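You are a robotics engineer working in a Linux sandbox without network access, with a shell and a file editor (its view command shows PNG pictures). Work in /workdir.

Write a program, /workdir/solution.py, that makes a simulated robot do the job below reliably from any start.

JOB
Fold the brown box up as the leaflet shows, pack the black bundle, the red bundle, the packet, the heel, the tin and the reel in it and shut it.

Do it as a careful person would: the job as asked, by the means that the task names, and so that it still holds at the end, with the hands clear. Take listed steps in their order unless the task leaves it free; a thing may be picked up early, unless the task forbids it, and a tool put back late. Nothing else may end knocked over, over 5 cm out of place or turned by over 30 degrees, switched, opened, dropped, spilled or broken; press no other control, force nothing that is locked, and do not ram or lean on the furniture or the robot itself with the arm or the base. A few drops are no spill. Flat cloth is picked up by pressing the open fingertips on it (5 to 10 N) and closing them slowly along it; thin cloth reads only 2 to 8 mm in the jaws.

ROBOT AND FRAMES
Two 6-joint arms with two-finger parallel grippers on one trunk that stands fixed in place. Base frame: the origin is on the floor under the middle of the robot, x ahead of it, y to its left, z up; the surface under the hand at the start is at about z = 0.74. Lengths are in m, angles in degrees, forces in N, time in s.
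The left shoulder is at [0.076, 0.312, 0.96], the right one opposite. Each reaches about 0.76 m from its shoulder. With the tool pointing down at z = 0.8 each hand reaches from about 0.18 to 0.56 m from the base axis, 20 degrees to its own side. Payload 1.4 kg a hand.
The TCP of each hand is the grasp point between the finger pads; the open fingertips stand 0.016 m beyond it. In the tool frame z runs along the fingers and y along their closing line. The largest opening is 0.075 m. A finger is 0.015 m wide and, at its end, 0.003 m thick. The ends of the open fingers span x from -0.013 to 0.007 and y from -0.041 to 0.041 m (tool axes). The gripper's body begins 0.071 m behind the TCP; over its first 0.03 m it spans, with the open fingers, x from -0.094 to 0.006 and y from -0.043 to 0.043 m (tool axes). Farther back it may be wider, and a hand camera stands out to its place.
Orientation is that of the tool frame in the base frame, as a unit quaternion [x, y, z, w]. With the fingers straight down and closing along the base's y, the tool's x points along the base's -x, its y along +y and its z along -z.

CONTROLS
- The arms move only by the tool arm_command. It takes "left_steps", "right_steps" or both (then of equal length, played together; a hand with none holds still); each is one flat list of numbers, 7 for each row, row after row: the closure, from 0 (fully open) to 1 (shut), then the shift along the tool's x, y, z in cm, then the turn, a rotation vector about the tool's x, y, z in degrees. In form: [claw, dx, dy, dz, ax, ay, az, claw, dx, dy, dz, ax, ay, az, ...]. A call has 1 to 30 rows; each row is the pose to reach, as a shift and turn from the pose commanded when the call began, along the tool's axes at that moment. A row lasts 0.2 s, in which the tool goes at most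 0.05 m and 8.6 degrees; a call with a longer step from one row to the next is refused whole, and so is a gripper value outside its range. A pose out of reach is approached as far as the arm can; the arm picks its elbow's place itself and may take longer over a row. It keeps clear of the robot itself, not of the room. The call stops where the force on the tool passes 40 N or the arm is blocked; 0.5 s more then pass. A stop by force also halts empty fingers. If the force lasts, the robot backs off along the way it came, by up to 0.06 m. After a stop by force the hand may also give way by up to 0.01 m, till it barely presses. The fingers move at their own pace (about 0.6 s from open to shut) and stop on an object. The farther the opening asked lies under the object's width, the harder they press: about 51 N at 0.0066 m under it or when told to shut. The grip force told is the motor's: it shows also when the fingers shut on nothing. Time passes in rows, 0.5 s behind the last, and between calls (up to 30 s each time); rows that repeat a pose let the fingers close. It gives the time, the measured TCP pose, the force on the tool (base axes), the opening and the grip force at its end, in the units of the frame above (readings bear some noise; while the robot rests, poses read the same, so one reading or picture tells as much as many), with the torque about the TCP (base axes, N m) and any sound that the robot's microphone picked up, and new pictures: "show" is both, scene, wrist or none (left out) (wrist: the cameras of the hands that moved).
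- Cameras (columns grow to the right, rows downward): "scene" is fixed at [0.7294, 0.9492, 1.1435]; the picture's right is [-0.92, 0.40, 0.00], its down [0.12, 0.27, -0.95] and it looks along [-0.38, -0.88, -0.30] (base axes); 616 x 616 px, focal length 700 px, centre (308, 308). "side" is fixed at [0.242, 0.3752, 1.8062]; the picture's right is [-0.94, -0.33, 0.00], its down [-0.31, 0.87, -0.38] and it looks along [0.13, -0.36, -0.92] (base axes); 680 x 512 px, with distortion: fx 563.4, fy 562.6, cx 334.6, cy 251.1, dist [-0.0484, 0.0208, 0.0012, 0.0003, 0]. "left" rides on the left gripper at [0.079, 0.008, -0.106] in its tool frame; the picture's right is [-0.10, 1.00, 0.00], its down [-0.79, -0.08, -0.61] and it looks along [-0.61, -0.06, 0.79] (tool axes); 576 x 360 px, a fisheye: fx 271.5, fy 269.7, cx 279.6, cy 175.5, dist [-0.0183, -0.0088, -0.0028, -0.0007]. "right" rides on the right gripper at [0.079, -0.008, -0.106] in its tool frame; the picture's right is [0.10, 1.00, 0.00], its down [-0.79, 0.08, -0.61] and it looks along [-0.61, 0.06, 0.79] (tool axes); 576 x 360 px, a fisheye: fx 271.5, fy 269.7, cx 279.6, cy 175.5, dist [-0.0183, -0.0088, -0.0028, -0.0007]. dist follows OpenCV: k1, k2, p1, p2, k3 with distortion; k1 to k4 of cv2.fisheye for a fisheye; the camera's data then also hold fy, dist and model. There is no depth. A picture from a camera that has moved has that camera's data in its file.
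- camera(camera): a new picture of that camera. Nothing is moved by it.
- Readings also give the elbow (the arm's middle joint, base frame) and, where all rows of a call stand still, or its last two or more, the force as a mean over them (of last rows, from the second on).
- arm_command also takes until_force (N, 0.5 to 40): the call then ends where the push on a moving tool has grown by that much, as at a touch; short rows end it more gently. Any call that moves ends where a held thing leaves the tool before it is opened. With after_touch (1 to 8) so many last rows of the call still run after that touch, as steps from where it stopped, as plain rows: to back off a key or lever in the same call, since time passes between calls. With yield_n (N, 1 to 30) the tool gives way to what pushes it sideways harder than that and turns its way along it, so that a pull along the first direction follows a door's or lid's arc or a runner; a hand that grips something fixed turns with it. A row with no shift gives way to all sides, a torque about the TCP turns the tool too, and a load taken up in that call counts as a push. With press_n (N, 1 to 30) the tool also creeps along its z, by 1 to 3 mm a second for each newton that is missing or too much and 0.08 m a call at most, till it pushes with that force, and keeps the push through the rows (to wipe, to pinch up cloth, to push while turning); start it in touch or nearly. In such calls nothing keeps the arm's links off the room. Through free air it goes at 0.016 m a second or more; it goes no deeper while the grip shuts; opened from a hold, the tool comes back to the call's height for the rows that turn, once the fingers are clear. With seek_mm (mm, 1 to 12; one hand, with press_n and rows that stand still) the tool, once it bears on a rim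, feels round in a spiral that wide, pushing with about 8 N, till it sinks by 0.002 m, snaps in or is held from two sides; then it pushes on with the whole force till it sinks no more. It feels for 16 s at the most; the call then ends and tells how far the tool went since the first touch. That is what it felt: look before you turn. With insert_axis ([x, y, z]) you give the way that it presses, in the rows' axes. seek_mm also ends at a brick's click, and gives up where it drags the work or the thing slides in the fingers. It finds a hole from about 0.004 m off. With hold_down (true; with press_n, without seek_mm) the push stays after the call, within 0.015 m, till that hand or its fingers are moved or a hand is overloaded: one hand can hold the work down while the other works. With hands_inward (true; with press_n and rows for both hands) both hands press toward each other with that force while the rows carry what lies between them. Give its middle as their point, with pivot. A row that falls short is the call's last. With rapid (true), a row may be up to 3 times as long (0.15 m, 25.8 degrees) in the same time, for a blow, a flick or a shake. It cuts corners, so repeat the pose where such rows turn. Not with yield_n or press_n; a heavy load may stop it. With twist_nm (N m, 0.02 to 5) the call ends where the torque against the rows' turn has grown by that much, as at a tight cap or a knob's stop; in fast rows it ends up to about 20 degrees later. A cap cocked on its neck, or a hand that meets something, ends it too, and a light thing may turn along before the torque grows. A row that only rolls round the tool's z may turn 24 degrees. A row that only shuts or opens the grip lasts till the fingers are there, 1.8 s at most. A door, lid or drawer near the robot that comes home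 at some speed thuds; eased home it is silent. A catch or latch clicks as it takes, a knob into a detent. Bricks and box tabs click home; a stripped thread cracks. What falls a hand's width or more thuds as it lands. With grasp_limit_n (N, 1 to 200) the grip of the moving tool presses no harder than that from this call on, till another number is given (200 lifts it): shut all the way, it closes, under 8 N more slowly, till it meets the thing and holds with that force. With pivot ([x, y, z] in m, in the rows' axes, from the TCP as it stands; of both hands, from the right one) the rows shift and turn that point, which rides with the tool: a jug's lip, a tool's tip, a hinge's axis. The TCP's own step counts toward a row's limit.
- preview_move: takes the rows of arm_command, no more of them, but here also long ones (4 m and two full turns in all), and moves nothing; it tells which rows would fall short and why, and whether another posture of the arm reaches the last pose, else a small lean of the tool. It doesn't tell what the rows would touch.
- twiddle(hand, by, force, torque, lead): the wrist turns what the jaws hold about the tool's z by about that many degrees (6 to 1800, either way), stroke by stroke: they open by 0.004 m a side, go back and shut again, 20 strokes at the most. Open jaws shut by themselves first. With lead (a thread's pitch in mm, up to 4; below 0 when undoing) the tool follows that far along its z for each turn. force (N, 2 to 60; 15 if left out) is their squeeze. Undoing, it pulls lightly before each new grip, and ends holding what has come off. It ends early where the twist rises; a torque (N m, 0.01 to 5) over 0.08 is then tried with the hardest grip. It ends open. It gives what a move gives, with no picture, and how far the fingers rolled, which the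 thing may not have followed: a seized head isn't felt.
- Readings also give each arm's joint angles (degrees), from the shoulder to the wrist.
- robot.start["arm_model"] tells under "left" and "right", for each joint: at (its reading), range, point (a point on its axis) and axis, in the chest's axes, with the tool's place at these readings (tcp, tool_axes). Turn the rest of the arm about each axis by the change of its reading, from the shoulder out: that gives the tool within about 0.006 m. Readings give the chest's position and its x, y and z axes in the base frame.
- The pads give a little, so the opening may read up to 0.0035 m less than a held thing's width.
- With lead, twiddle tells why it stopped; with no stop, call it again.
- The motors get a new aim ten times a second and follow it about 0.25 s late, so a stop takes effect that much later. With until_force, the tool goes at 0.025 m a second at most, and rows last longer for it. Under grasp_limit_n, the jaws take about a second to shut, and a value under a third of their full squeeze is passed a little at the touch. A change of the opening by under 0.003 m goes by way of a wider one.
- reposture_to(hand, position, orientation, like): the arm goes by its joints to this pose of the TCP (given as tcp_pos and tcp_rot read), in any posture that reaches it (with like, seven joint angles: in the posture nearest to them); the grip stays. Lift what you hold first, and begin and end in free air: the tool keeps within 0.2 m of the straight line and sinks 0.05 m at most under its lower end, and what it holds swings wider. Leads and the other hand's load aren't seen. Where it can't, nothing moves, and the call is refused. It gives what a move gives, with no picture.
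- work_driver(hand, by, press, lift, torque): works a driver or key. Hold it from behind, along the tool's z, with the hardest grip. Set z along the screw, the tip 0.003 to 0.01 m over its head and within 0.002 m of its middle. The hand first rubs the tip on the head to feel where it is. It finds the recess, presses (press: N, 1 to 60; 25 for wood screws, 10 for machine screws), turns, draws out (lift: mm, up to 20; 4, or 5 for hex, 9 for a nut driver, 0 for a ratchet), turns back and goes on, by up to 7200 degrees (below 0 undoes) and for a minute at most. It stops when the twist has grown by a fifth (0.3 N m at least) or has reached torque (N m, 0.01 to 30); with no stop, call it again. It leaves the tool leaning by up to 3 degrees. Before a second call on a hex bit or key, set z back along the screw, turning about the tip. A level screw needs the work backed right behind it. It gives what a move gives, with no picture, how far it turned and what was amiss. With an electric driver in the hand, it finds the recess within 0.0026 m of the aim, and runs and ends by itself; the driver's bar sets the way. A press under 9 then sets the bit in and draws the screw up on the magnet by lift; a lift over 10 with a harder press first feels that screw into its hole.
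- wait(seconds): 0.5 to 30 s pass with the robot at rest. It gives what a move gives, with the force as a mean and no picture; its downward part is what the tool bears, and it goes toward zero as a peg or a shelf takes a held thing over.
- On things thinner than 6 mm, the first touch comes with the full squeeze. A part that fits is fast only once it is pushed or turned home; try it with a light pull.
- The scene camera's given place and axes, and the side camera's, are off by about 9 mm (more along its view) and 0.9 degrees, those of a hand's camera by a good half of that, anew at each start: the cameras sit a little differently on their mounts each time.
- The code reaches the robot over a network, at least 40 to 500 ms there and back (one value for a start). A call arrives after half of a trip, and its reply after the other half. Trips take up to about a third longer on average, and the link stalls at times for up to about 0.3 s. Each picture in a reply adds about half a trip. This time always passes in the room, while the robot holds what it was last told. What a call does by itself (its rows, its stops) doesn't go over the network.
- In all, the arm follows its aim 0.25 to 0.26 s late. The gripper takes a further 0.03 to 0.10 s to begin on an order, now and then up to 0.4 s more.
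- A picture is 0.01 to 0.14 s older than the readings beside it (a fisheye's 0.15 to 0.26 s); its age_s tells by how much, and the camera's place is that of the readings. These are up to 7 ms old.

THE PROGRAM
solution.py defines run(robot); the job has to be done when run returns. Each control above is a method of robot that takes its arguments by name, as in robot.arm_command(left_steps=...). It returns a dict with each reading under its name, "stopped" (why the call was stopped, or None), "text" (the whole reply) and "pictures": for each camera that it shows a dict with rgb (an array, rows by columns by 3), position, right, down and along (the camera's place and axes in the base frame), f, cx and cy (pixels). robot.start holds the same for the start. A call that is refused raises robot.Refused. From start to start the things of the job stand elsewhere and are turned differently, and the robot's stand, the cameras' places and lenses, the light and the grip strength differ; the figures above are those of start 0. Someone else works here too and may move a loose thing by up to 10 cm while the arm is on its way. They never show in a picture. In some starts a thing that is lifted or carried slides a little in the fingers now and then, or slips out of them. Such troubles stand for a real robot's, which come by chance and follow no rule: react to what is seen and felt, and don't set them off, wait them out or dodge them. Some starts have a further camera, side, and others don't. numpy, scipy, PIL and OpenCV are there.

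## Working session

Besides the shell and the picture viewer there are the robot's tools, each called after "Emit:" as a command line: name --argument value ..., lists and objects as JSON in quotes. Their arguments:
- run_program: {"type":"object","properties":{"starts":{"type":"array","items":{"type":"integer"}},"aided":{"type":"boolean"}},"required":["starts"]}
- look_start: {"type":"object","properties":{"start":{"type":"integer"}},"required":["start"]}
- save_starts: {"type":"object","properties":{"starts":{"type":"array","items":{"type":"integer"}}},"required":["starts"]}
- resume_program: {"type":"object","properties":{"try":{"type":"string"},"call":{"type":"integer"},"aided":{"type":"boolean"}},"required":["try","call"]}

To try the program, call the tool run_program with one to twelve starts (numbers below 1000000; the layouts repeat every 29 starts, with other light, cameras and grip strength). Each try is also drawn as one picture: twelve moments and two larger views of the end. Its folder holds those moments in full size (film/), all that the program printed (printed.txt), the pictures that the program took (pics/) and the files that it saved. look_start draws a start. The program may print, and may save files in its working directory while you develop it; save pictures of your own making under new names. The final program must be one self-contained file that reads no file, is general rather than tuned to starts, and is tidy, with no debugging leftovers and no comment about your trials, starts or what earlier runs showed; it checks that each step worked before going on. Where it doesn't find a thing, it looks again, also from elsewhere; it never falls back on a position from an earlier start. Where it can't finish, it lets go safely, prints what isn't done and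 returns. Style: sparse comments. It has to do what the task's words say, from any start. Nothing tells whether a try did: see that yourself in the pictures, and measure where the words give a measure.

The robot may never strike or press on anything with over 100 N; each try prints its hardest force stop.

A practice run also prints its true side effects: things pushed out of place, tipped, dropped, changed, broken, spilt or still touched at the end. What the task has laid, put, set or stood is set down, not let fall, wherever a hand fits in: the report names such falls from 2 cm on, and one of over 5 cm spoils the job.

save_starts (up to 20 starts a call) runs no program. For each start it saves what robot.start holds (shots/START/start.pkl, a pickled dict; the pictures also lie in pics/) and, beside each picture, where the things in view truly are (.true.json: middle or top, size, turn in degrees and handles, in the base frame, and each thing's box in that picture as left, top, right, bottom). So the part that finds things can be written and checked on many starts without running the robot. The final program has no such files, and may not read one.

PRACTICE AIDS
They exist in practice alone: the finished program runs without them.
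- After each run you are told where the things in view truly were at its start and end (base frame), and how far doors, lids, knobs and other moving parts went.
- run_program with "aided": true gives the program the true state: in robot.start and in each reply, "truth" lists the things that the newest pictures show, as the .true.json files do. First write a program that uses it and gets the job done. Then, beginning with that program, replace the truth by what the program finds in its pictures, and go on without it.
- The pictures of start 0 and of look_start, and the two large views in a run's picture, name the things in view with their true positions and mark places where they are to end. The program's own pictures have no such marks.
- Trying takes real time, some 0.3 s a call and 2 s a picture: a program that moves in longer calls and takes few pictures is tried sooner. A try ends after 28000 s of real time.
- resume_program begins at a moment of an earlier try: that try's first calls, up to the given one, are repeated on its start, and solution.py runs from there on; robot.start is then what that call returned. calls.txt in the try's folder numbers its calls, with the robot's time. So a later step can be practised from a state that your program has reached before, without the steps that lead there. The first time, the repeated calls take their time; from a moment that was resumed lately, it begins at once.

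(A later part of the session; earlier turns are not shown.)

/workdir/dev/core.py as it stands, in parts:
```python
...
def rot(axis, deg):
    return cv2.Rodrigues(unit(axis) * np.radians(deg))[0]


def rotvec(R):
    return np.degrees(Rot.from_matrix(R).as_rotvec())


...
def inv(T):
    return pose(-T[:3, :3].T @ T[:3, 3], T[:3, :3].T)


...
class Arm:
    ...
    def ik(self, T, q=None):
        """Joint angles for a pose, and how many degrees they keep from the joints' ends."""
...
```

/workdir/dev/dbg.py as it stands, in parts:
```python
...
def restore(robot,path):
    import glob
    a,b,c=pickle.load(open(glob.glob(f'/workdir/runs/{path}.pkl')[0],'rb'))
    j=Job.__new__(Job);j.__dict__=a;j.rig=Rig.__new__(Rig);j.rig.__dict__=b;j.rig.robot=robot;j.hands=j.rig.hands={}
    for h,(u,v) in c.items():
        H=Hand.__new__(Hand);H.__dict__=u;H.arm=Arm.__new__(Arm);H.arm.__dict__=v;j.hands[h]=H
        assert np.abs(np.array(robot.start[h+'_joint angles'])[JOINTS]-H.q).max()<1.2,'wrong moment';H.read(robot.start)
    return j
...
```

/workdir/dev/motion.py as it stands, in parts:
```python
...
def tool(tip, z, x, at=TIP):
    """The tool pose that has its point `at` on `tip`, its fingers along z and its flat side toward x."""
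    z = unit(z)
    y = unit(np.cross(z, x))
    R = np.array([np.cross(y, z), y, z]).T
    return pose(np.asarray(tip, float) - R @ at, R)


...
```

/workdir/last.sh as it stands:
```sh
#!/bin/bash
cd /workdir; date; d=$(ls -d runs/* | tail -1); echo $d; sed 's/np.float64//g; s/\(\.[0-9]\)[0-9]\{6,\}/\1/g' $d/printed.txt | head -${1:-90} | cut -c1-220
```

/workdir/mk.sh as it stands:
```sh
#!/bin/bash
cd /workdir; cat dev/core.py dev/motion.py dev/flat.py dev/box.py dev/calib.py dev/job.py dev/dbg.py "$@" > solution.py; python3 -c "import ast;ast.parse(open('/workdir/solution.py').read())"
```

```bash
cd /workdir && cat dev/box.py dev/job.py dev/dbg.py dev/e1.py
```

```text
# ---- the box as hinged panels: parent, a point of the crease, its axis, outline on the blank

def mirrored(half):
    return half + [(x, -y) for x, y in half[::-1]]


PANELS = {
    "bottom": (None, None, None, mirrored([(-79, 106.5), (79, 106.5)])),
    "front": ("bottom", (-79, 0), Y, mirrored([(-128.2, 107), (-79, 107)])),
    "top": ("front", (-128.2, 0), Y, mirrored([(-134.8, 103), (-128.2, 103)])),
    "inner": ("top", (-134.8, 0), Y, mirrored([(-181.4, 100.4), (-134.8, 103)])),
    "back": ("bottom", (79, 0), -Y, mirrored([(79, 106.5), (128.3, 106.5)])),
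    "lid": ("back", (128.3, 0), -Y, mirrored([(128.3, 102.1), (277, 102.1)])),
    "flap": ("lid", (277, 0), -Y, mirrored([(277, 97.8), (318.7, 85.3)])),
}
for _name, _s in (("left", 1), ("right", -1)):
    for _part, _parent, _at, _axis, _outline in (
            ("side", "bottom", (0, 106.5), _s * X, [(-76, 106.5), (-76, 155.7), (76, 155.7), (76, 106.5)]),
            ("front ear", _name + " side", (-75.7, 0), Y,
             [(-134.7, 109.3), (-134.7, 144), (-114, 153.7), (-76, 153.7), (-76, 109.3)]),
            ("back ear", _name + " side", (75.7, 0), -Y,
             [(76, 109.7), (76, 153.8), (112, 153.8), (131.9, 144), (131.9, 109.7)]),
            ("wing", "lid", (0, 102.1), _s * X,
             [(134, 102.1), (142, 117), (158, 131.4), (181, 143.5), (255.5, 143.5), (270, 102.1)])):
        PANELS[f"{_name} {_part}"] = (_parent, (_at[0], _s * _at[1]), _axis, [(x, _s * y) for x, y in _outline][::_s])
MID = 1.5                                               # half the card's thickness


def about(point, axis, deg):
    R = rot(axis, deg)
    return pose(point - R @ point, R)


def frames(angles):
    """For each panel, the motion from its place on the flat blank to its place at these fold angles."""
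    out = {"bottom": np.eye(4)}
    for name, (parent, at, axis, _) in PANELS.items():
        if parent:
            out[name] = out[parent] @ about(np.array([*at, MID]), axis, angles.get(name, 0.0))
    return out


def within(outline, P):
    """Which points lie over a convex outline."""
    O = np.array(outline, float)
    E = np.roll(O, -1, 0) - O
    turn = E[:, 0] * (P[:, None, 1] - O[:, 1]) - E[:, 1] * (P[:, None, 0] - O[:, 0])
    return (turn >= 0).all(1) | (turn <= 0).all(1)


def finger_points():
    """The skin of the shut fingers in the tool frame."""
    out = []
    for z in np.arange(15.0, -60, -1.5):
        flare = np.interp(-z, [-15, -9.5, 2, 22, 43, 55, 60], [-3, -8, -17, -30, -50, -75, -94])
        half = np.interp(-z, [-15, -12, 0, 12, 20, 50, 70], [2.7, 3.1, 5.3, 7.4, 10.5, 23, 25])
        out += [(x, s * half * np.interp(x, [-94, 7], [0.5, 1]), z) for x in np.linspace(7, flare, 8) for s in (1, -1)]
    return np.array(out)


FINGERS = finger_points()


# ---- the job

SIDE = {"left": 1, "right": -1}
OTHER = {"left": "right", "right": "left"}
TABLE = 740.0


def lean(forward=0.0, inward=0.0):
    """Finger direction for the left hand: down, tipped away from the robot and toward the middle."""
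    return rot(X, -inward) @ rot(Y, -forward) @ -Z


def postures(*keys):
    """Finger and flat-side directions by fold angle, from rows of: angle, forward lean, inward lean, heading."""
    K = np.array(keys, float)

    def grip(a):
        forward, inward, heading = (np.interp(a, K[:, 0], K[:, i]) for i in (1, 2, 3))
        return lean(forward, inward), rot(Z, heading) @ X
    return grip


class Job:
    def __init__(self, robot):
        self.rig = Rig(robot)
        self.hands = self.rig.hands
        self.box = None
        self.angles = {name: 0.0 for name in PANELS if name != "bottom"}
        self.seen = {}

    def frame(self, hand):
        return self.seen.get(hand, self.box)

    def at(self, hand, tip, z=-Z, x=-X, point=TIP):
        """A tool pose from the box frame, written for the left hand and mirrored for the right one."""
        m = np.array([1, SIDE[hand], 1])
        return self.frame(hand) @ tool(m * tip, m * z, m * x, m * point)

    def way(self, hand, v):
        return self.frame(hand)[:3, :3] @ (np.array([1, SIDE[hand], 1]) * v)

    def where(self, hand, point=TIP):
        m = np.array([1, SIDE[hand], 1])
        return m * apply(inv(self.frame(hand)) @ self.hands[hand].T, m * point)

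    def go(self, hand, *steps):
        self.rig.move(**{hand: list(steps)})

    def attempt(self, hand, *steps):
        try:
            self.go(hand, *steps)
        except Stopped:
            return False
        return True

    def eased(self, hand, T):
        """T with the fingers tipped away from the arm's foot as far as its reach demands."""
        arm, tip = self.hands[hand].arm, apply(T, TIP)
        for deg in range(0, 61, 4):
            M = about(tip, np.cross(tip - arm.points[0], Z), deg) @ T
            q, room = arm.solve(M)
            if room > -99 and q[2] > 32 and q[3] < arm.high[3] - 4:
                return M
        return T

    def travel(self, hand, T, gap=None, height=110.0, pace=15.0):
        """Up, across and down to T."""
        A = self.hands[hand].goal
        top = max(TABLE + height, min(A[2, 3], T[2, 3]))
        up, over = (self.eased(hand, pose(Z * max(0, top - M[2, 3])) @ M) for M in (A, T))
        self.go(hand, Step(up, pace=20), Step(over, gap, pace=40, swing=True), Step(T, pace=pace))

    def park(self, hand):
        s = SIDE[hand]
        self.travel(hand, tool([300, s * 290, TABLE + 170], -Z, -X), height=150, pace=40)

    def press_to(self, hand, T, direction, force, most, near=1.5):
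        """Moves to T against a resistance, leaning along the direction as hard as it takes."""
        H = self.hands[hand]
        for _ in range(6):
            self.go(hand, Step(T, push=direction * force, pace=5, rows=2))
            short = (apply(T, TIP) - H.tip) @ direction
            if short < near or force >= most:
                break
            force = min(most, force + short / H.give(direction) * 0.8)
        return short, force

    def hold(self, hand, x, y, force=18.0, z=lean(15, 25), turn=-X):
        """Pins the bottom to the table."""
        H = self.hands[hand]
        self.travel(hand, self.at(hand, [x, y, 25], z, turn), 0)
        self.go(hand, Step(self.at(hand, [x, y, -3], z, turn), pace=6))
        self.go(hand, Step(pose(-2 * Z) @ H.T, push=-force * Z, rows=3))

    def let_up(self, hand, by=25):
        H = self.hands[hand]
        self.go(hand, Step(rows=2), Step(self.eased(hand, pose(by * Z) @ H.goal), pace=10))

    def look_flat(self, hand):
        H = self.hands[hand]
        camera, count, miss = fit_flat(self.rig.picture(hand), inv(self.frame(hand)) @ H.T @ H.mount, (14, 8, 5, 4, 4))
        self.seen[hand] = H.T @ H.mount @ inv(camera)
        return count, miss

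    def pinch_ear(self, hand, pitch=22):
        """Grips the back ear across its width, one finger in the slit beside it."""
        H, gap = self.hands[hand], 58
        inner = TIP - Y * gap / 2

        def spot(z):
            return self.at(hand, [96, 103, z], lean(pitch, 0.5), -X, inner)

        self.travel(hand, spot(16), gap)
        for attempt in range(5):
            self.look_flat(hand)
            self.go(hand, Step(spot(8), gap, pace=4))
            self.look_flat(hand)
            self.attempt(hand, Step(spot(0), pace=3), Step(spot(0), push=-8 * Z, rows=2))
            for g, rows in ((53, 1), (49, 1), (45.7, 1), (42.5, 3), (39, 1)):
                self.attempt(hand, Step(None, g, push=-8 * Z, rows=rows))
            print(' pinch', H.gap, self.where(hand), H.force)
            if H.gap > 41.3:
                self.go(hand, Step(None, 30, push=-6 * Z, rows=2), Step(pose(Z) @ H.T, rows=2))
                return
            self.go(hand, Step(pose(14 * Z) @ H.goal, pace=4), Step(spot(16), gap, rows=3))
        raise Failed("the ear could not be gripped")

    def slide(self, hand, target):
        H = self.hands[hand]
        self.look_flat(hand)
        self.go(hand, Step(target @ inv(self.box) @ H.goal, pace=8))

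    def against(self, hand, panel, angles, spot, z, x, away=0.0):
        """The pose in which the shut fingers touch a panel's outer face, their tip over this spot of the blank."""
        F = frames({**self.angles, **angles})[panel]
        m = np.array([1, SIDE[hand], 1])
        T = tool(apply(F, m * [*spot, 0]), m * z, m * x)
        P = apply(inv(F) @ T, FINGERS)
        depth = P[within(PANELS[panel][3], P), 2].max()
        return self.frame(hand) @ pose(-(depth + away) * F[:3, 2]) @ T, self.frame(hand)[:3, :3] @ F[:3, 2]

    def push_over(self, hand, panel, spot, grip, end, force, start=None, back=30, also=lambda a: {}):
        """Pushes a panel round its crease; grip gives the finger's directions at each angle."""
        first = self.angles[panel] if start is None else start

        def at(a, away=0.0):
            return self.against(hand, panel, {panel: a, **also(a)}, spot, *grip(a), away)

        steps = []
        for a in np.linspace(first, end, int((end - first) / 8) + 2):
            T, normal = at(a)
            steps.append(Step(T, push=normal * force * min(1, (a - first) / 20), pace=6))
        self.go(hand, *steps)
        print(' press', self.press_to(hand, T, normal, force, 2.5 * force), self.where(hand), self.hands[hand].force)
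        self.note('pressed')
        self.go(hand, *[Step(at(a, 3)[0], pace=6) for a in np.linspace(end, end - back, 7)[1:]])

    def side_up(self, hand):
        H, name = self.hands[hand], hand + " side"
        hinge = np.array([0, 106.5, MID])
        self.hold(OTHER[hand], 0, 25)
        grip, B = H.T, self.frame(hand)
        turn = lambda a: B @ about(hinge * [1, SIDE[hand], 1], X, SIDE[hand] * a) @ inv(B) @ grip
        self.go(hand, *[Step(turn(a), pace=4) for a in range(8, 49, 8)])
        self.note('turned')
        self.go(hand, Step(turn(30), pace=4), Step(None, 52, rows=3))
        self.go(hand, Step(H.goal @ pose([0, 0, -30]), pace=6))
        self.sense('released')
        a = self.angles[name]
        grip = postures((90, 10, 45, 180), (135, 10, 25, 180))
        T = self.against(hand, name, {}, (10, 147), *grip(a), 4)[0]
        self.travel(hand, pose(self.way(hand, 22 * Y + 3 * Z)) @ T, 0, height=70)
        self.go(hand, Step(T, pace=6))
        return grip

    def ear_in(self, hand, which):
        name, s = f"{hand} {which} ear", 1 if which == "back" else -1
        if s > 0:
            grip = postures((0, 0, 28, 180), (90, -6, 5, 180), (150, -3, -10, 160))
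        else:
            grip = postures((0, 0, 44, 95), (45, 6, 34, 90), (90, 12, 10, 80), (150, 8, -12, 80))
        spot, side = (s * 122, 128), self.angles[hand + ' side']
        also = lambda a: {hand + ' side': side + np.interp(a, [0, 10, 40, 90, 150], [0, 18, 18, 4, -3])}
        self.travel(hand, self.against(hand, name, {}, spot, *grip(0), 14)[0], 0, height=80)
        self.push_over(hand, name, spot, grip, 152, 1.3, back=85, also=also)
        self.sense(name)
        self.let_up(hand, 45)

    def wall_grip(self, hand, x, tilt, height=15):
        """The pose for gripping a side wall, the fingers nearly upright and tipped along it."""
        return self.at(hand, [x, 106.5 + height * 0.1, height], rot(X, -6) @ lean(tilt))

    def tipped(self, end, deg, reach):
        """The box tipped up about its front (-1) or back (1) crease, that crease moved to x = reach."""
        crease = np.array([79.0 * end, 0, 0])
        shift = [reach - apply(self.box, crease)[0], 0, 0]
        return pose(shift) @ self.box @ about(crease, Y, end * deg)

    def tip_box(self, hand, end, most):
        """Starts the front or back crease: holds a side wall and tips the box up while the flap stays on the table."""
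        H = self.hands[hand]
        x, tilt, reach = (-26, -19, 400) if end < 0 else (35, 45, 365)
        T = self.wall_grip(hand, x, tilt)
        wide = pose(self.way(hand, 7 * Y)) @ T
        self.travel(hand, pose(50 * Z) @ wide, 56, height=90)
        self.go(hand, Step(wide, pace=8), Step(T, 0, rows=5), Step(rows=2))
        print(' wall grip', H.gap, self.where(hand))
        self.note('gripped')
        grip, first = inv(self.box) @ T, apply(self.box, [79.0 * end, 0, 0])[0]
        at = lambda a: pose(6 * Z * min(1, a / 10)) @ self.tipped(end, a, first + (reach - first) * np.clip((a - 12) / 22, 0, 1)) @ grip
        turns = np.linspace(0, most, 12)
        self.go(hand, *[Step(at(a), pace=12) for a in turns[1:]])
        self.sense('tipped', ('side', 'scene'))
        self.go(hand, *[Step(at(a), pace=14) for a in turns[-2::-1]])
        self.note('down')

    def pin_wall(self, hand, force=15):
        """Stands the gripped wall upright and presses it on the table."""
        H = self.hands[hand]
        hinge = np.array([0, SIDE[hand] * 106.5, MID])
        turn = self.box @ about(hinge, X, SIDE[hand] * 4) @ inv(self.box)
        self.go(hand, Step(turn @ H.goal, pace=5), Step(None, push=-force * Z, rows=3))

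    def roll_front(self, hand, y=40):
        """Raises the front wall and rolls the inner wall over the ears until its tabs click."""
        H, first = self.hands[hand], self.angles["front"]

        def bent(total):
            return {"front": 90, "top": min(90, total * 0.55), "inner": total - min(90, total * 0.55)}

        def shut(angles, force, away=0.0):
            T, normal = self.against(hand, "inner", angles, (-173 + 5 * min(1, angles.get('top', 0) / 20), y), -Z, Y, away)
            return Step(T, push=normal * force, pace=6)

        def astride(total, tilt, slack, force):
            F = frames(bent(total))["inner"]
            P = apply(F, [-134.8 - np.interp(total, [85, 180], [33, 38]), y, 0])
            gap = (P[0] + 80.5 + slack) / np.cos(np.radians(tilt))
            T = self.at(hand, P, lean(tilt), Y, TIP + Y * gap / 2)
            return Step(T, gap, push=self.way(hand, force), pace=4, rows=2)

        T = shut({"front": first}, 0).T
        self.travel(hand, pose(self.way(hand, -7 * X)) @ T, 0, height=110, pace=8)
        self.go(hand, *[shut({"front": a}, min(2.5, (a - first) / 4)) for a in np.linspace(first, 90, 8)])
        self.note('front up')
        self.go(hand, *[shut(bent(t), 3 + t / 30) for t in (10, 20, 35)])
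        self.note('35')
        self.go(hand, *[shut(bent(t), 5 + t / 60) for t in (50, 65, 85)])
        self.sense('85', ('side', 'scene'))
        s = astride(85, 0, 14, [2, 0, -6])
        s.rows = 8
        self.go(hand, s)
        self.note('opened')
        for total, tilt, slack, force in ((105, 12, 12, [2, 0, -6]), (112, 10, 2, [3, 0, -6]), (128, 3, 0, [4, 0, -5]), (145, 0, 0, [4, 0, -4]), (162, 0, 0, [4, 0, -3]), (180, -2, -2, [4, 0, -2])):
            self.go(hand, astride(total, tilt, slack, force))
            self.note(f'{total} gap {H.gap:.1f} {self.where(hand)} {H.force}')
        self.go(hand, Step(None, 0, push=H.push, rows=3))
        self.sense(f'squeezed {H.gap}', ('side', 'scene'))
        self.go(hand, Step(None, 30, rows=3))
        self.let_up(hand, 60)
        self.sense('rolled')

import pickle
np.set_printoptions(precision=1,suppress=True,linewidth=170)
SHORT=lambda n:n.replace('brown box ','').replace('right ','R').replace('left ','L').replace('front ','f').replace('back ','b').replace('lid ','l').replace(' ','')
def truth(rig,tag='',cams=('side',),only=None):
    d={}
    for c in cams:
        r=rig.call('camera',camera=c)
        for t in r.get('truth',[]): d[t['name']]=t
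    b=d.get('brown box',{})
    print(f'#{rig.calls}',tag,b.get('centre'),b.get('yaw'),b.get('tilt'),' '.join(f"{SHORT(n)}={t['now']:.0f}" for n,t in d.items() if 'now' in t and abs(t['now'])>0.4))
    return d
def say(rig,h,B,tag=''):
    H=rig.hands[h];print('  ',tag,h,'tip',apply(inv(B),H.tip),'goal',apply(inv(B)@H.goal,TIP),'F',H.force,'dq',H.q-H.aim,'gap %.1f'%H.gap)
def load_cal(rig,s):
    B,c=pickle.load(open(f'/workdir/dev/cal_{s}.pkl','rb'))
    for h in HANDS: rig.hands[h].mount=c[h][0];rig.hands[h].arm.set_error(c[h][1])
    return B
def angles(r):
    d={t['name']:t for t in r.get('truth',[])};b=d.get('brown box',{})
    return f"{b.get('centre')} {b.get('yaw')} {b.get('tilt')} "+' '.join(f"{SHORT(n)}={t['now']:.1f}" for n,t in d.items() if 'now' in t and abs(t['now'])>0.25)
def crop(pic,H,at,w=30,h=30,k=4):
    u=pic.project(np.asarray(at,float),H.mount).astype(int)
    return cv2.resize(pic.rgb[u[1]-h:u[1]+h,u[0]-w:u[0]+w],None,fx=k,fy=k,interpolation=cv2.INTER_CUBIC)
def sheet(T,cols,name='m.png'):
    T=T+[T[0]*0]*(-len(T)%cols)
    cv2.imwrite(name,np.vstack([np.hstack(T[i:i+cols]) for i in range(0,len(T),cols)])[...,::-1])
def look(rig,h,B):
    H=rig.hands[h];p=rig.picture(h);C,n,m=fit_flat(p,inv(B)@H.T@H.mount,(14,8,5,4,4))
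    M=C@inv(H.mount)
    return H.T@inv(M),M,p
def _note(self,tag=''):
    print(f'#{self.rig.calls}',tag,angles(self.rig.reply))
_call=Rig.call
def _heard(self,control,**a):
    r=_call(self,control,**a)
    for l in r['text'].split('\n'):
        if any(w in l for w in ('click','sound','thud','heard','crack')): print('   SOUND',self.calls,l[:150])
    return r
Rig.call=_heard
def _sense(self,tag='',cams=()):
    for c in cams: self.rig.call('camera',camera=c)
    d={t['name']:t for t in self.rig.reply.get('truth',[])}
    for n,t in d.items():
        if 'now' in t:
            k=n.replace('brown box ','').replace('lid wing','wing');k={'front wall':'front','wall top':'top','inner wall':'inner','back wall':'back','lid flap':'flap'}.get(k,k)
            if k in self.angles: self.angles[k]=t['now']
    b=d.get('brown box')
    if b:
        yaw=b['yaw']+90
        self.box=pose([b['centre'][0]*1000,b['centre'][1]*1000,740],rot(Z,yaw));self.seen={}
    self.note(tag)
def _save(self,name):
    r=self.rig.robot;self.rig.robot=None;rep=self.rig.reply;self.rig.reply={k:v for k,v in rep.items() if k!='pictures'}
    pickle.dump((dict(self.__dict__,rig=None,hands=None),dict(self.rig.__dict__,hands=None),{h:(dict(H.__dict__,arm=None),H.arm.__dict__) for h,H in self.hands.items()}),open(name+'.pkl','wb'));self.rig.robot=r
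    print('== saved',name,'at call',self.rig.calls)
def restore(robot,path):
    import glob
    a,b,c=pickle.load(open(glob.glob(f'/workdir/runs/{path}.pkl')[0],'rb'))
    j=Job.__new__(Job);j.__dict__=a;j.rig=Rig.__new__(Rig);j.rig.__dict__=b;j.rig.robot=robot;j.hands=j.rig.hands={}
    for h,(u,v) in c.items():
        H=Hand.__new__(Hand);H.__dict__=u;H.arm=Arm.__new__(Arm);H.arm.__dict__=v;j.hands[h]=H
        assert np.abs(np.array(robot.start[h+'_joint angles'])[JOINTS]-H.q).max()<1.2,'wrong moment';H.read(robot.start)
    return j
Job.note,Job.sense,Job.save=_note,_sense,_save
def run(robot):
    j=restore(robot,'030*/b');j.rig.reply=robot.start;j.sense('',('side',))
    j.hold('left',112,30,15,lean(15,22))
    for w in ('front','back'): j.ear_in('right',w)
    j.let_up('left',60);j.park('left');j.hold('right',112,30,15,lean(15,22));j.sense('',('side',))
    for w in ('front','back'): j.ear_in('left',w)
    j.let_up('right',60);j.park('left');j.sense('',('side','scene'));j.save('c')
    j.tip_box('right',-1,84);j.pin_wall('right');j.sense('',('side','scene'));j.save('d')
    j.roll_front('left');j.park('left');j.sense('',('side','scene'));j.save('e')
```

```bash
cd /workdir && cat dev/off.py dev/flat.py dev/calib.py dev/mont.py && ./last.sh 100 && ls runs/032_start10 runs/032_start10/pics | head -80
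```

```text
import pickle
exec(''.join(open(f'/workdir/dev/{n}.py').read() for n in ('core','motion','flat','box','calib','job','dbg')))
def start(s): return pickle.load(open(f'/workdir/shots/{s}/start.pkl','rb'))
ST=start(10);HH={h:Hand(h,ST) for h in HANDS}
import json,glob
def things(s):
    d={}
    for f in glob.glob(f'/workdir/shots/{s}/pics/*.true.json'):
        for t in json.load(open(f))['things']: d[t['name']]=t
    return d
ITEMS=['black bundle','red bundle','packet','heel','tin','reel']
def box_of(d): b=d['brown box'];return pose([b['centre'][0]*1000,b['centre'][1]*1000,740],rot(Z,b['yaw']+90))
from scipy.spatial import cKDTree
def _grid(lo,hi,d=6):
    return np.stack(np.meshgrid(*[np.linspace(a,b,max(2,int((b-a)/d)+1)) for a,b in zip(lo,hi)]),-1).reshape(-1,3)
def _cyl(a,b,r,d=8):
    u=unit(b-a);v=unit(np.cross(u,[.3,.5,.8]));w=np.cross(u,v);t=np.linspace(0,1,int(np.linalg.norm(b-a)/d)+2);ph=np.linspace(0,2*np.pi,int(6.3*r/d)+4)
    return (a+t[:,None,None]*(b-a)+r*(np.cos(ph)[:,None]*v+np.sin(ph)[:,None]*w)).reshape(-1,3)
_F=[]
for z in np.r_[15,12,np.arange(9,-70,-4)]:
    xl=np.interp(-z,[-15,-9.5,2,22,43,55,60,70],[-3,-8,-17,-30,-50,-75,-94,-94]);t=np.interp(-z,[-15,-12,0,12,20,50,70],[2,3.1,5.3,7.4,10.5,23,25])
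    for x in np.linspace(7,xl,max(2,int((7-xl)/4))): _F+=[(x,0,z),(x,t*np.interp(x,[-94,7],[.5,1]),z)]
_F=np.array(_F)
def cloud(h,T,gap,q=None):
    arm=HH[h].arm;q,room=arm.ik(T,q);_,P,A=arm.chain(q)
    F=_F+[0,gap/2,0];F=np.r_[F,F*[1,-1,1]]
    C={'tip':F[F[:,2]>-10],'finger':F[F[:,2]<=-10],'body':np.r_[_grid([-94,-43,-95],[6,43,-71],8),_cyl(np.array([-44,0,-95.]),np.array([-44,0,-205.]),31)],
       'cam':np.r_[_grid([78,-20,-138],[108,20,-104]),_cyl(np.array([-14,0,-131.]),np.array([80,0,-127.]),5)]}
    C={k:apply(T,v) for k,v in C.items()}
    c=P[5]+unit(P[5]-apply(T,[-44,0,0]))*55;up=unit(P[3]-c);c=apply(T,[-44,0,-172.])
    out=A[4]*np.sign(A[4]@(P[4]-c)) 
    C['wrist']=np.r_[_cyl(c+out*35,c+out*100,36),_cyl(P[3]-A[3]*35,P[3]+A[3]*35,35),_cyl(P[3],P[2],30,14)]
    return C,q,room
def panel_dist(P,B,angles):
    out={}
    for n,F in frames(angles).items():
        v=apply(inv(B@F),P)-[0,0,MID];O=np.array(PANELS[n][3],float);E=np.roll(O,-1,0)-O
        t=np.clip(((v[:,None,:2]-O)*E).sum(-1)/(E*E).sum(-1),0,1);d=np.linalg.norm(v[:,None,:2]-O-t[...,None]*E,axis=-1).min(1)
        cr=E[:,0]*(v[:,None,1]-O[:,1])-E[:,1]*(v[:,None,0]-O[:,0]);ins=(cr>=0).all(1)|(cr<=0).all(1)
        out[n]=np.hypot(np.where(ins,0,d),v[:,2]).min()-MID
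    return out
def check(tag,B,angles,near=12,**hands):
    cl={};s=tag
    for h,(T,gap) in hands.items():
        C,q,room=cloud(h,T,gap);cl[h]=np.concatenate(list(C.values()));s+=f' | {h[0].upper()} room {room:.0f}'+(f' q{q.round()}' if room<8 else '')
        for k,P in C.items():
            d=np.linalg.norm(np.maximum(np.abs(P-[40,0,830])-[120,420,30],0),axis=1).min()
            if d<near+8: s+=f' {k}-PLATE {d:.0f}'
            if k!='tip' and P[:,2].min()-740<near: s+=f' {k}-table {P[:,2].min()-740:.0f}'
            for n,d in panel_dist(P,B,angles).items():
                if d<(near if k!='tip' else 3): s+=f' {k}-{SHORT(n)} {d:.0f}'
    if len(cl)==2:
        s+=f" | apart {cKDTree(cl['left']).query(cl['right'])[0].min():.0f}"
    print(s);return cl
def draw(B,angles,cl):
    out=[]
    for ax in ((1,0,2),(0,2,1),(1,2,0)):
        im=np.full((420,520,3),255,np.uint8);c=np.array([380,0,880.]);sg=[-1,-1] if ax[0]==1 else [1,-1]
        f=lambda P:np.int32((np.asarray(P)-c)[:,ax[:2]]*sg*0.8+[260,210])
        for u in f(_grid([-80,-420,800],[160,420,860],20)): cv2.circle(im,tuple(map(int,u)),1,(200,200,200))
        for h,P in cl.items():
            for u in f(P): cv2.circle(im,tuple(map(int,u)),0,(0,0,255) if h=='left' else (0,150,0))
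        for n,F in frames(angles).items():
            O=np.array(PANELS[n][3],float);cv2.polylines(im,[f(apply(B@F,np.c_[O,O[:,0]*0+MID]))],True,(200,100,0),2)
        out.append(im)
    return out


# ---- the flat blank (box frame: x toward the lid, y to the left, origin under the middle of the bottom)

HALF = [(-181.4, 0), (-181.4, 43), (-184.3, 45), (-184.3, 75), (-181.4, 77), (-181.4, 100.4), (-134.8, 103),
        (-128.2, 103), (-128.2, 106), (-134.7, 109), (-134.7, 144), (-114, 153.7), (-76, 153.7), (-76, 155.7),
        (76, 155.7), (76, 153.8), (112, 153.8), (131.9, 144), (131.9, 109), (133.5, 102), (142, 117), (158, 131.4),
        (181, 143.5), (255.5, 143.5), (270, 102), (277, 102), (277, 97.8), (318.7, 85.3), (318.7, 0)]
BLANK = np.array(HALF + [(x, -y) for x, y in HALF[-2:0:-1]], float)


def rim_points(outline, gap=5):
    points, normals = [], []
    for a, b in zip(outline, np.roll(outline, -1, 0)):
        length = np.linalg.norm(b - a)
        if length > 11:
            t = (b - a) / length
            for s in np.linspace(3, length - 3, max(2, int(length / gap))):
                points.append([*(a + t * s), 0]), normals.append([-t[1], t[0], 0])
    return np.array(points), np.array(normals)


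RIM, RIM_OUT = rim_points(BLANK)


def fit_flat(pic, camera, reaches=(30, 22, 14, 8, 5, 4, 4)):
    """The camera's pose in the box frame from the outline of the flat blank; also the matches and their miss."""
    image = pic.rgb.astype(np.float32)
    brown, light = cv2.GaussianBlur(image[..., 0] - image[..., 2], (0, 0), 0.7), image.mean(-1)
    x, sigma = np.zeros(6), np.array([30, 30, 30, 6, 6, 6.0])
    for reach in reaches:
        T = camera @ nudge(x)
        P = RIM + np.outer(np.where(((T[:3, 3] - RIM) * RIM_OUT).sum(1) > 0, 0.3, 3.0), Z)
        px = pic.project(P, T)
        along = unit(pic.project(P + np.cross(Z, RIM_OUT), T) - px + 1e-9)
        out = np.c_[-along[:, 1], along[:, 0]]
        out *= np.sign(((pic.project(P + RIM_OUT, T) - px) * out).sum(1))[:, None]
        steps = np.arange(-reach - 4, reach + 4.1, 0.5)
        line = px[:, None] + out[:, None] * steps[:, None]
        b, l = sample(brown, line), sample(light, line)
        k, drop = peak((b[:, :-4] - b[:, 4:])[:, 6:-6])
        i, j = np.arange(len(k)), np.rint(k).astype(int) + 8
        ok = (drop > 12) & (l[i, j + 7] > 0.9 * l[i, j - 7]) & (b[i, j - 7] > 0.2 * l[i, j - 7]) & pic.inside(px)
        ok &= np.abs(k / 2 - reach) < reach - 0.3
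        if ok.sum() < 20:
            return camera, 0, 9.0
        found, normal, P = (px + out * (k / 2 - reach)[:, None])[ok], out[ok], P[ok]
        for _ in range(3):
            x, _ = robust_step(lambda v: ((pic.project(P, camera @ nudge(v)) - found) * normal).sum(1), x, sigma,
                               max(0.6, reach / 4))
    miss = np.abs(((pic.project(P, camera @ nudge(x)) - found) * normal).sum(1))
    return camera @ nudge(x), int((miss < 1).sum()), np.median(miss)


def calibrate(hands, seen, box):
    """Fits the arms' errors and the blank's place to camera poses measured against the blank."""
    n = len(Arm.SIGMA)
    names = list(hands)

    def place(x):
        return box @ pose([x[-3], x[-2], 0], rot(Z, x[-1]))

    def residual(x):
        for i, name in enumerate(names):
            hands[name].arm.set_error(x[i * n:(i + 1) * n])
        B, out = place(x), []
        for name, q, way, camera in seen:
            hand = hands[name]
            D = inv(B @ camera @ inv(hand.mount)) @ hand.arm.real(q, way)
            out.append(np.r_[apply(D, TIP) - TIP, np.degrees(cv2.Rodrigues(D[:3, :3])[0].ravel()) * 3] / 1.3)
        return np.concatenate(out)

    x = np.zeros(n * len(names) + 3)
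    sigma = np.r_[np.tile(Arm.SIGMA, len(names)), 30, 30, 5]
    for scale in (10, 3, 1.5, 1.5):
        x, _ = robust_step(residual, x, sigma, scale)
    miss = residual(x).reshape(-1, 6) * 1.3
    return place(x), miss
import sys,cv2,numpy as np,glob
# usage: mont.py run cols scale crop(x0,y0,x1,y1|-) names...
run=glob.glob(f'/workdir/runs/{sys.argv[1]}*')[0];cols=int(sys.argv[2]);sc=float(sys.argv[3]);crop=sys.argv[4];T=[]
for n in sys.argv[5:]:
    for f in sorted(glob.glob(f'{run}/pics/{n}.png') or glob.glob(f'{run}/{n}.png')):
        im=cv2.imread(f)
        if crop!='-': x0,y0,x1,y1=map(int,crop.split(','));im=im[y0:y1,x0:x1]
        im=cv2.resize(im,None,fx=sc,fy=sc,interpolation=cv2.INTER_CUBIC if sc>1 else cv2.INTER_AREA)
        cv2.putText(im,f.split('/')[-1][:-4],(3,14),0,0.5,(0,255,255));T.append(im)
h=max(t.shape[0] for t in T);w=max(t.shape[1] for t in T);M=np.zeros((h*((len(T)+cols-1)//cols),w*min(cols,len(T)),3),np.uint8)
for i,t in enumerate(T): M[i//cols*h:i//cols*h+t.shape[0],i%cols*w:i%cols*w+t.shape[1]]=t
cv2.imwrite('/tmp/a.png',M)
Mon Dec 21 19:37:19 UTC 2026
runs/032_start10
#60  [0.376, -0.006, 0.741] -89.0 0 Lside=76.0 Lfear=-1.0 Lbear=-1.0 Rside=72.2
 press ((-3.3), 1.3) [-38.3  93.6  30.9] [-1.6 -1.3  0.3]
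#67 pressed [0.377, -0.007, 0.741] -90.0 0 Rfear=153.7 Rside=62.0 Lbear=-1.0
#68 right front ear [0.377, -0.007, 0.741] -90.0 0 Rfear=82.1 Lbear=-1.0 Rside=62.1
 press ((-9.5), 1.3) [ 32.5 102.   30.1] [-0.2  0.8 -0.4]
#73 pressed [0.377, -0.007, 0.741] -90.0 0 Rbear=170.8 Rside=61.8 Lbear=-1.0 Rfear=82.1 Lside=75.9
#74 right back ear [0.377, -0.007, 0.741] -90.0 0 Rbear=92.4 Lbear=-1.0 Rside=61.8 Lside=75.9
#81  [0.377, -0.007, 0.741] -89.0 0 Rbear=92.4 Rside=61.8 Lbear=-1.0 Lside=75.9 Rfear=82.1
 press ((1.1), 1.3) [-40.6  86.   24.9] [ 0.   0.3 -0.8]
#85 pressed [0.377, -0.007, 0.741] -89.0 0 Lfear=147.5 Lside=70.5 Rbear=92.3
#86 left front ear [0.377, -0.007, 0.741] -89.0 0 Lfear=78.5 Rbear=92.3 Lside=70.5
 press ((-11.0), 1.3) [30.2 93.8 18.9] [ 1.  -1.1 -0.3]
#91 pressed [0.377, -0.007, 0.742] -89.0 0 Lbear=159.8 Lside=72.9 Rbear=92.2 Lfear=78.3 Rside=61.8
#92 left back ear [0.377, -0.007, 0.742] -89.0 0 Lbear=60.6 Rbear=92.2 Lside=78.6 Rside=61.8
#97  [0.377, -0.007, 0.742] -89.0 0 Rbear=92.2 Rside=61.8 Lbear=67.2 Rfear=81.9 Lside=71.4
== saved c at call 97
 wall grip 1.9 [-25.9 109.8  22.9]
#99 gripped [0.366, -0.011, 0.742] -92.0 0 Rside=83.3 Rfear=81.7 Rbear=92.3 bwall=0.5 Lfear=78.0
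#102 tipped [0.409, -0.01, 0.819] -88.0 76 Rside=85.7 Rfear=87.6 Rbear=92.3 fwall=74.9 walltop=1.4 innerwall=1.3 bwall=-1.5 Lfear=83.9
#103 down [0.361, -0.014, 0.751] -88.0 7 Rside=83.0 Rfear=81.1 Rbear=92.2 fwall=35.4 bwall=6.6 walltop=1.3 innerwall=1.3 Lfear=77.4
#106  [0.361, -0.013, 0.741] -88.0 0 Rside=87.8 Rfear=82.6 Rbear=92.2 fwall=34.3 walltop=1.3 innerwall=1.3 Lfear=77.4
== saved d at call 106
Traceback (most recent call last):
  File "solution.py", line 870, in run
    j.roll_front('left');j.park('left');j.sense('',('side','scene'));j.save('e')
    ~~~~~~~~~~~~^^^^^^^^
  File "solution.py", line 778, in roll_front
    self.travel(hand, pose(self.way(hand, -7 * X)) @ T, 0, height=110, pace=8)
    ~~~~~~~~~~~^^^^^^^^^^^^^^^^^^^^^^^^^^^^^^^^^^^^^^^^^^^^^^^^^^^^^^^^^^^^^^^
  File "solution.py", line 606, in travel
    self.go(hand, Step(up, pace=20), Step(over, gap, pace=40, swing=True), Step(T, pace=pace))
    ~~~~~~~^^^^^^^^^^^^^^^^^^^^^^^^^^^^^^^^^^^^^^^^^^^^^^^^^^^^^^^^^^^^^^^^^^^^^^^^^^^^^^^^^^^
  File "solution.py", line 582, in go
    self.rig.move(**{hand: list(steps)})
    ~~~~~~~~~~~~~^^^^^^^^^^^^^^^^^^^^^^^
  File "solution.py", line 378, in move
    self.send(rows[i:i + 30])
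    ~~~~~~~~~^^^^^^^^^^^^^^^^
  File "solution.py", line 391, in send
    raise Stopped(str(reply["stopped"] or "a pose was out of reach"))
<run_path>.Stopped: a pose was out of reach
runs/032_start10:
c.pkl
calls.txt
d.pkl
film
film.png
pics
printed.txt
solution.py

runs/032_start10/pics:
077_side.json
077_side.png
078_side.json
078_side.png
105_side.json
105_side.png
124_side.json
124_side.png
125_scene.json
125_scene.png
130_side.json
130_side.png
131_scene.json
131_scene.png
134_side.json
134_side.png
135_scene.json
135_scene.png
```

View /workdir/start0/pics/000_scene.png

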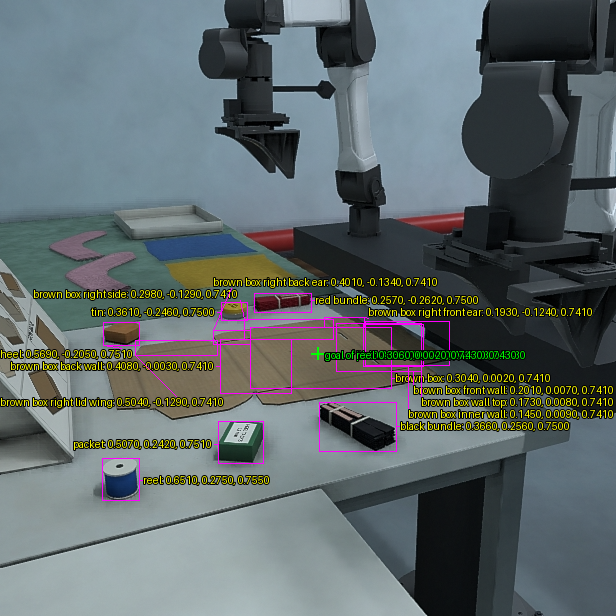

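View /workdir/start0/pics/000_side.png

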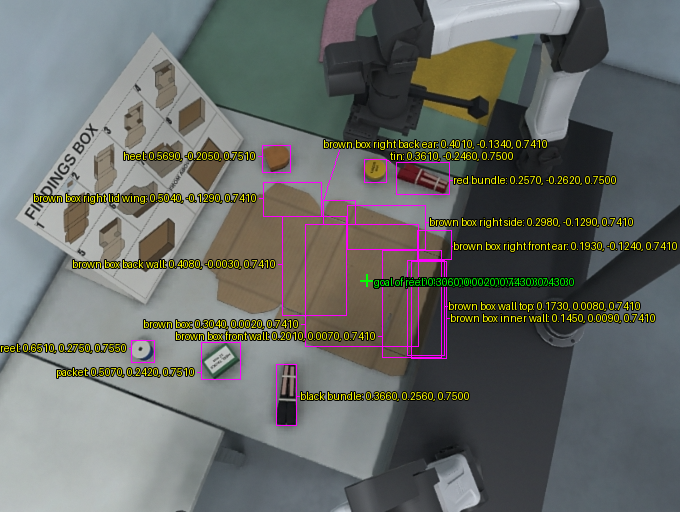

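```bash
cd /workdir && python3 dev/mont.py 032 2 1.0 - 130_side 131_scene 134_side 135_scene && tail -15 runs/032_start10/calls.txt | cut -c1-300
```

```text
93 209.7 s arm_command
94 211.9 s arm_command
95 215.5 s arm_command
96 215.6 s camera
97 215.7 s camera
98 218.1 s arm_command
99 221.6 s arm_command
100 227.3 s arm_command
101 227.4 s camera
102 227.5 s camera
103 233.0 s arm_command
104 234.5 s arm_command
105 234.6 s camera
106 234.7 s camera
107 238.7 s arm_command
```

View /tmp/a.png

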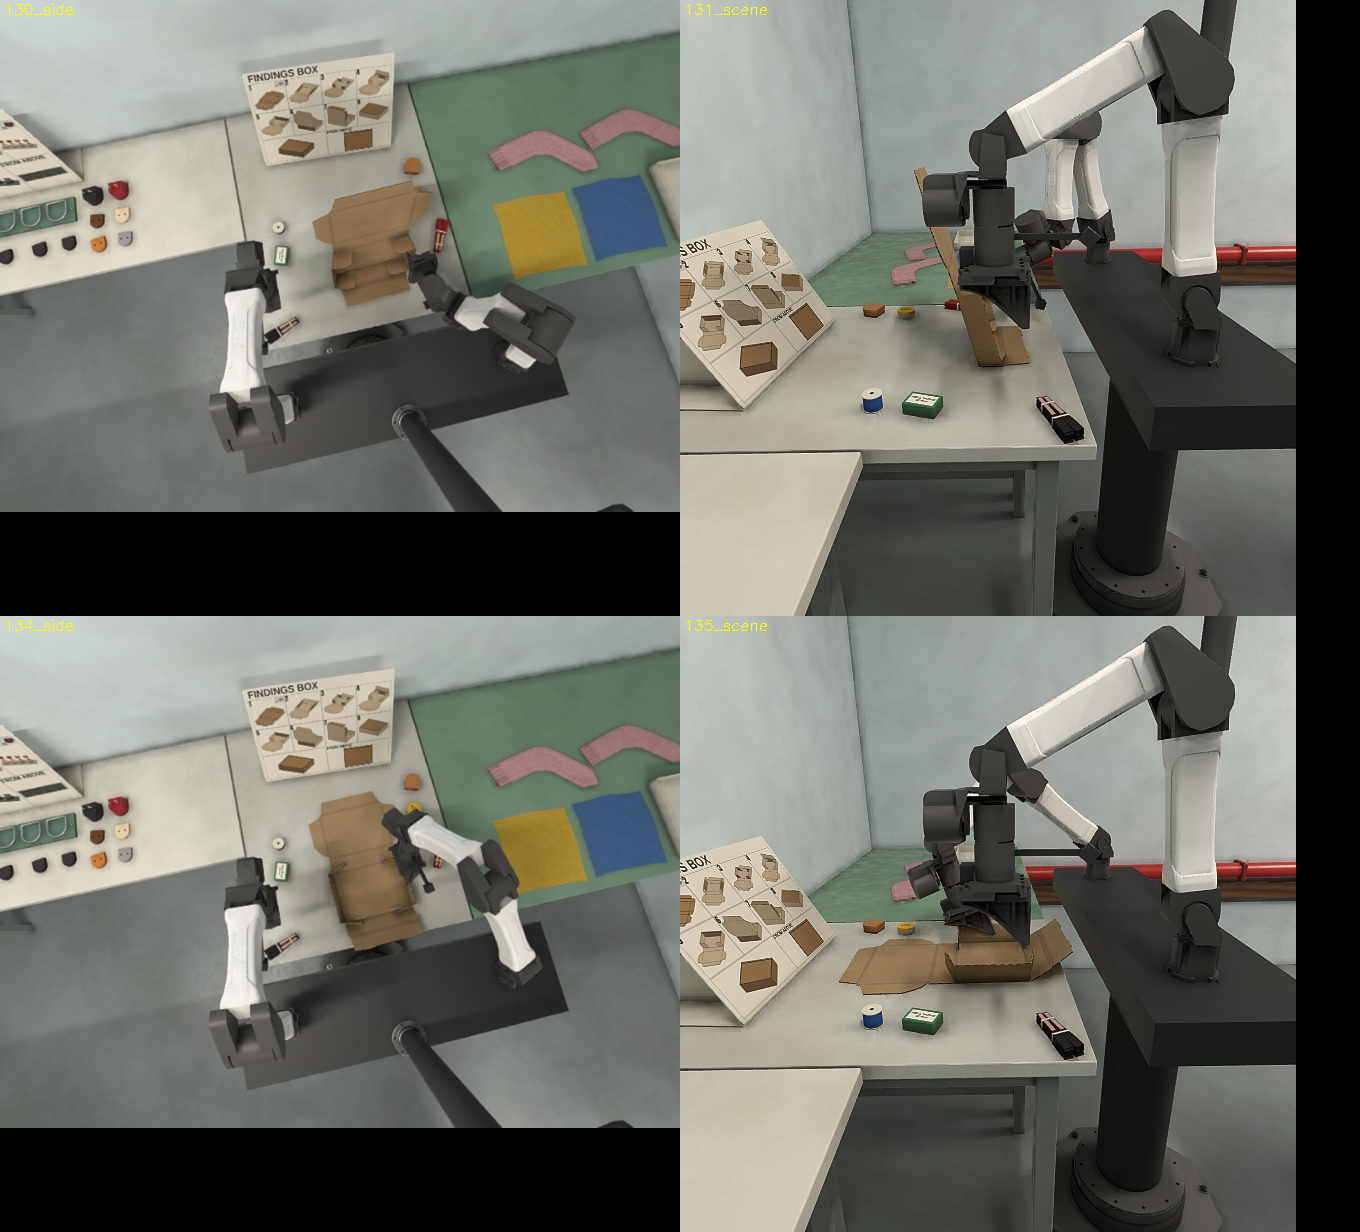

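```bash
cd /workdir && cat > dev/e1.py <<'EOF'
def preview(j,h,T):
    H=j.hands[h];D=inv(H.sent)@T
    r=j.rig.robot.preview_move(**{h+'_steps':[1.0,*[float(v) for v in D[:3,3]/10],*[float(v) for v in rotvec(D[:3,:3])]]})
    return r['text'].replace('\n',' | ')[:260]
def run(robot):
    j=restore(robot,'032*/d');j.rig.reply=robot.start;j.sense('',('side',))
    for head in (90,180):
      for x in (175,185,195,205,215):
        for z in (790,850):
            T=tool([x,30,z],-Z,rot(Z,head)@X)
            print(head,x,z,j.hands['left'].arm.ik(T)[1].round(),preview(j,'left',T))
EOF
./mk.sh dev/e1.py
```

```text
(no output)
```

Emit:
resume_program --try "runs/032_start10" --call 106 --aided true

```text
start 10: the program crashed; ended at 234 s after 0 calls; force stops 0; side effects: fb box right side is still touched; picture: runs/033_start10/film.png
truly, at the start (base frame, m): brown box middle [0.392, 0.04, 0.741], turned -90.0 degrees; black bundle middle [0.257, 0.29, 0.75], turned 21.0 degrees; brown box inside top [0.393, 0.04, 0.743], turned -90.0 degrees; red bundle middle [0.434, -0.251, 0.75], turned -116.0 degrees; packet middle [0.478, 0.25, 0.751], turned 163.0 degrees; heel middle [0.68, -0.226, 0.751], turned 73.0 degrees; tin middle [0.585, -0.205, 0.75], turned -2.0 degrees; reel middle [0.565, 0.24, 0.755], turned 147.0 degrees; yellow duster middle [0.373, -0.577, 0.74]; pink sock middle [0.64, -0.682, 0.743]; brown box left front ear middle [0.287, 0.172, 0.741], turned to -0.0 degrees (shut 90.0, open 0.0); brown box left side middle [0.392, 0.171, 0.741], turned to 0.0 degrees (shut 90.0, open 0.0)
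truly, at the end (base frame, m): brown box middle [0.378, -0.01, 0.741], turned -89.0 degrees; black bundle middle [0.257, 0.29, 0.75], turned 21.0 degrees; brown box inside top [0.379, -0.01, 0.743], turned -89.0 degrees; red bundle middle [0.434, -0.251, 0.75], turned -116.0 degrees; packet middle [0.478, 0.25, 0.751], turned 163.0 degrees; heel middle [0.725, -0.309, 0.751], turned 40.0 degrees; tin middle [0.459, -0.728, 0.75], turned 129.0 degrees; reel middle [0.565, 0.24, 0.755], turned 147.0 degrees; brown box right side middle [0.38, -0.118, 0.766], turned to 86.6 degrees (shut 90.0, open 0.0); brown box right back ear middle [0.454, -0.089, 0.767], turned to 92.1 degrees (shut 90.0, open 0.0); brown box right front ear middle [0.299, -0.09, 0.768], turned to 81.5 degrees (shut 90.0, open 0.0); brown box front wall middle [0.275, -0.012, 0.75], turned to 19.1 degrees (shut 90.0, open 0.0); brown box back wall middle [0.481, -0.008, 0.742], turned to 2.3 degrees (shut 90.0, open 0.0); brown box wall top middle [0.249, -0.012, 0.759], turned to 1.3 degrees (shut 90.0, open 0.0); brown box inner wall middle [0.224, -0.013, 0.769], turned to 1.3 degrees (shut 90.0, open 0.0); brown box right lid wing middle [0.585, -0.126, 0.746], turned to 0.3 degrees (shut 90.0, open 0.0)
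truly, parts that move: brown box left front ear turns from 90 (shut) to 0 (open) degrees: -0 at the start, -1 to 148.4 on the way, 78.8 at the end; brown box left side turns from 90 (shut) to 0 (open) degrees: 0 at the start, 0 to 77.8 on the way, 68.1 at the end; brown box front wall turns from 90 (shut) to 0 (open) degrees: 0 at the start, 0 to 46 on the way, 19.1 at the end; brown box back wall turns from 90 (shut) to 0 (open) degrees: 0 at the start, -1.6 to 3.9 on the way, 2.3 at the end; brown box wall top turns from 90 (shut) to 0 (open) degrees: -0 at the start, -0.1 to 1.3 on the way, 1.3 at the end; brown box left back ear turns from 90 (shut) to 0 (open) degrees: -1 at the start, -1 to 162.4 on the way, 67.9 at the end; brown box right side turns from 90 (shut) to 0 (open) degrees: 72.2 at the start, 60.9 to 87.6 on the way, 86.6 at the end; brown box inner wall turns from 90 (shut) to 0 (open) degrees: -0 at the start, -0.1 to 1.4 on the way, 1.3 at the end
Traceback (most recent call last):
  File "solution.py", line 867, in run
    j=restore(robot,'032*/d');j.rig.reply=robot.start;j.sense('',('side',))
  File "solution.py", line 859, in restore
    assert np.abs(np.array(robot.start[h+'_joint angles'])[JOINTS]-H.q).max()<1.2,'wrong moment';H.read(robot.start)
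           ^^^^^^^^^^^^^^^^^^^^^^^^^^^^^^^^^^^^^^^^^^^^^^^^^^^^^^^^^^^^^^^^^^^^^^
AssertionError: wrong moment
```

```bash
cd /workdir && sed -i "s/032\*\/d/030*\/b/" dev/e1.py && ./mk.sh dev/e1.py
```

```text
(no output)
```

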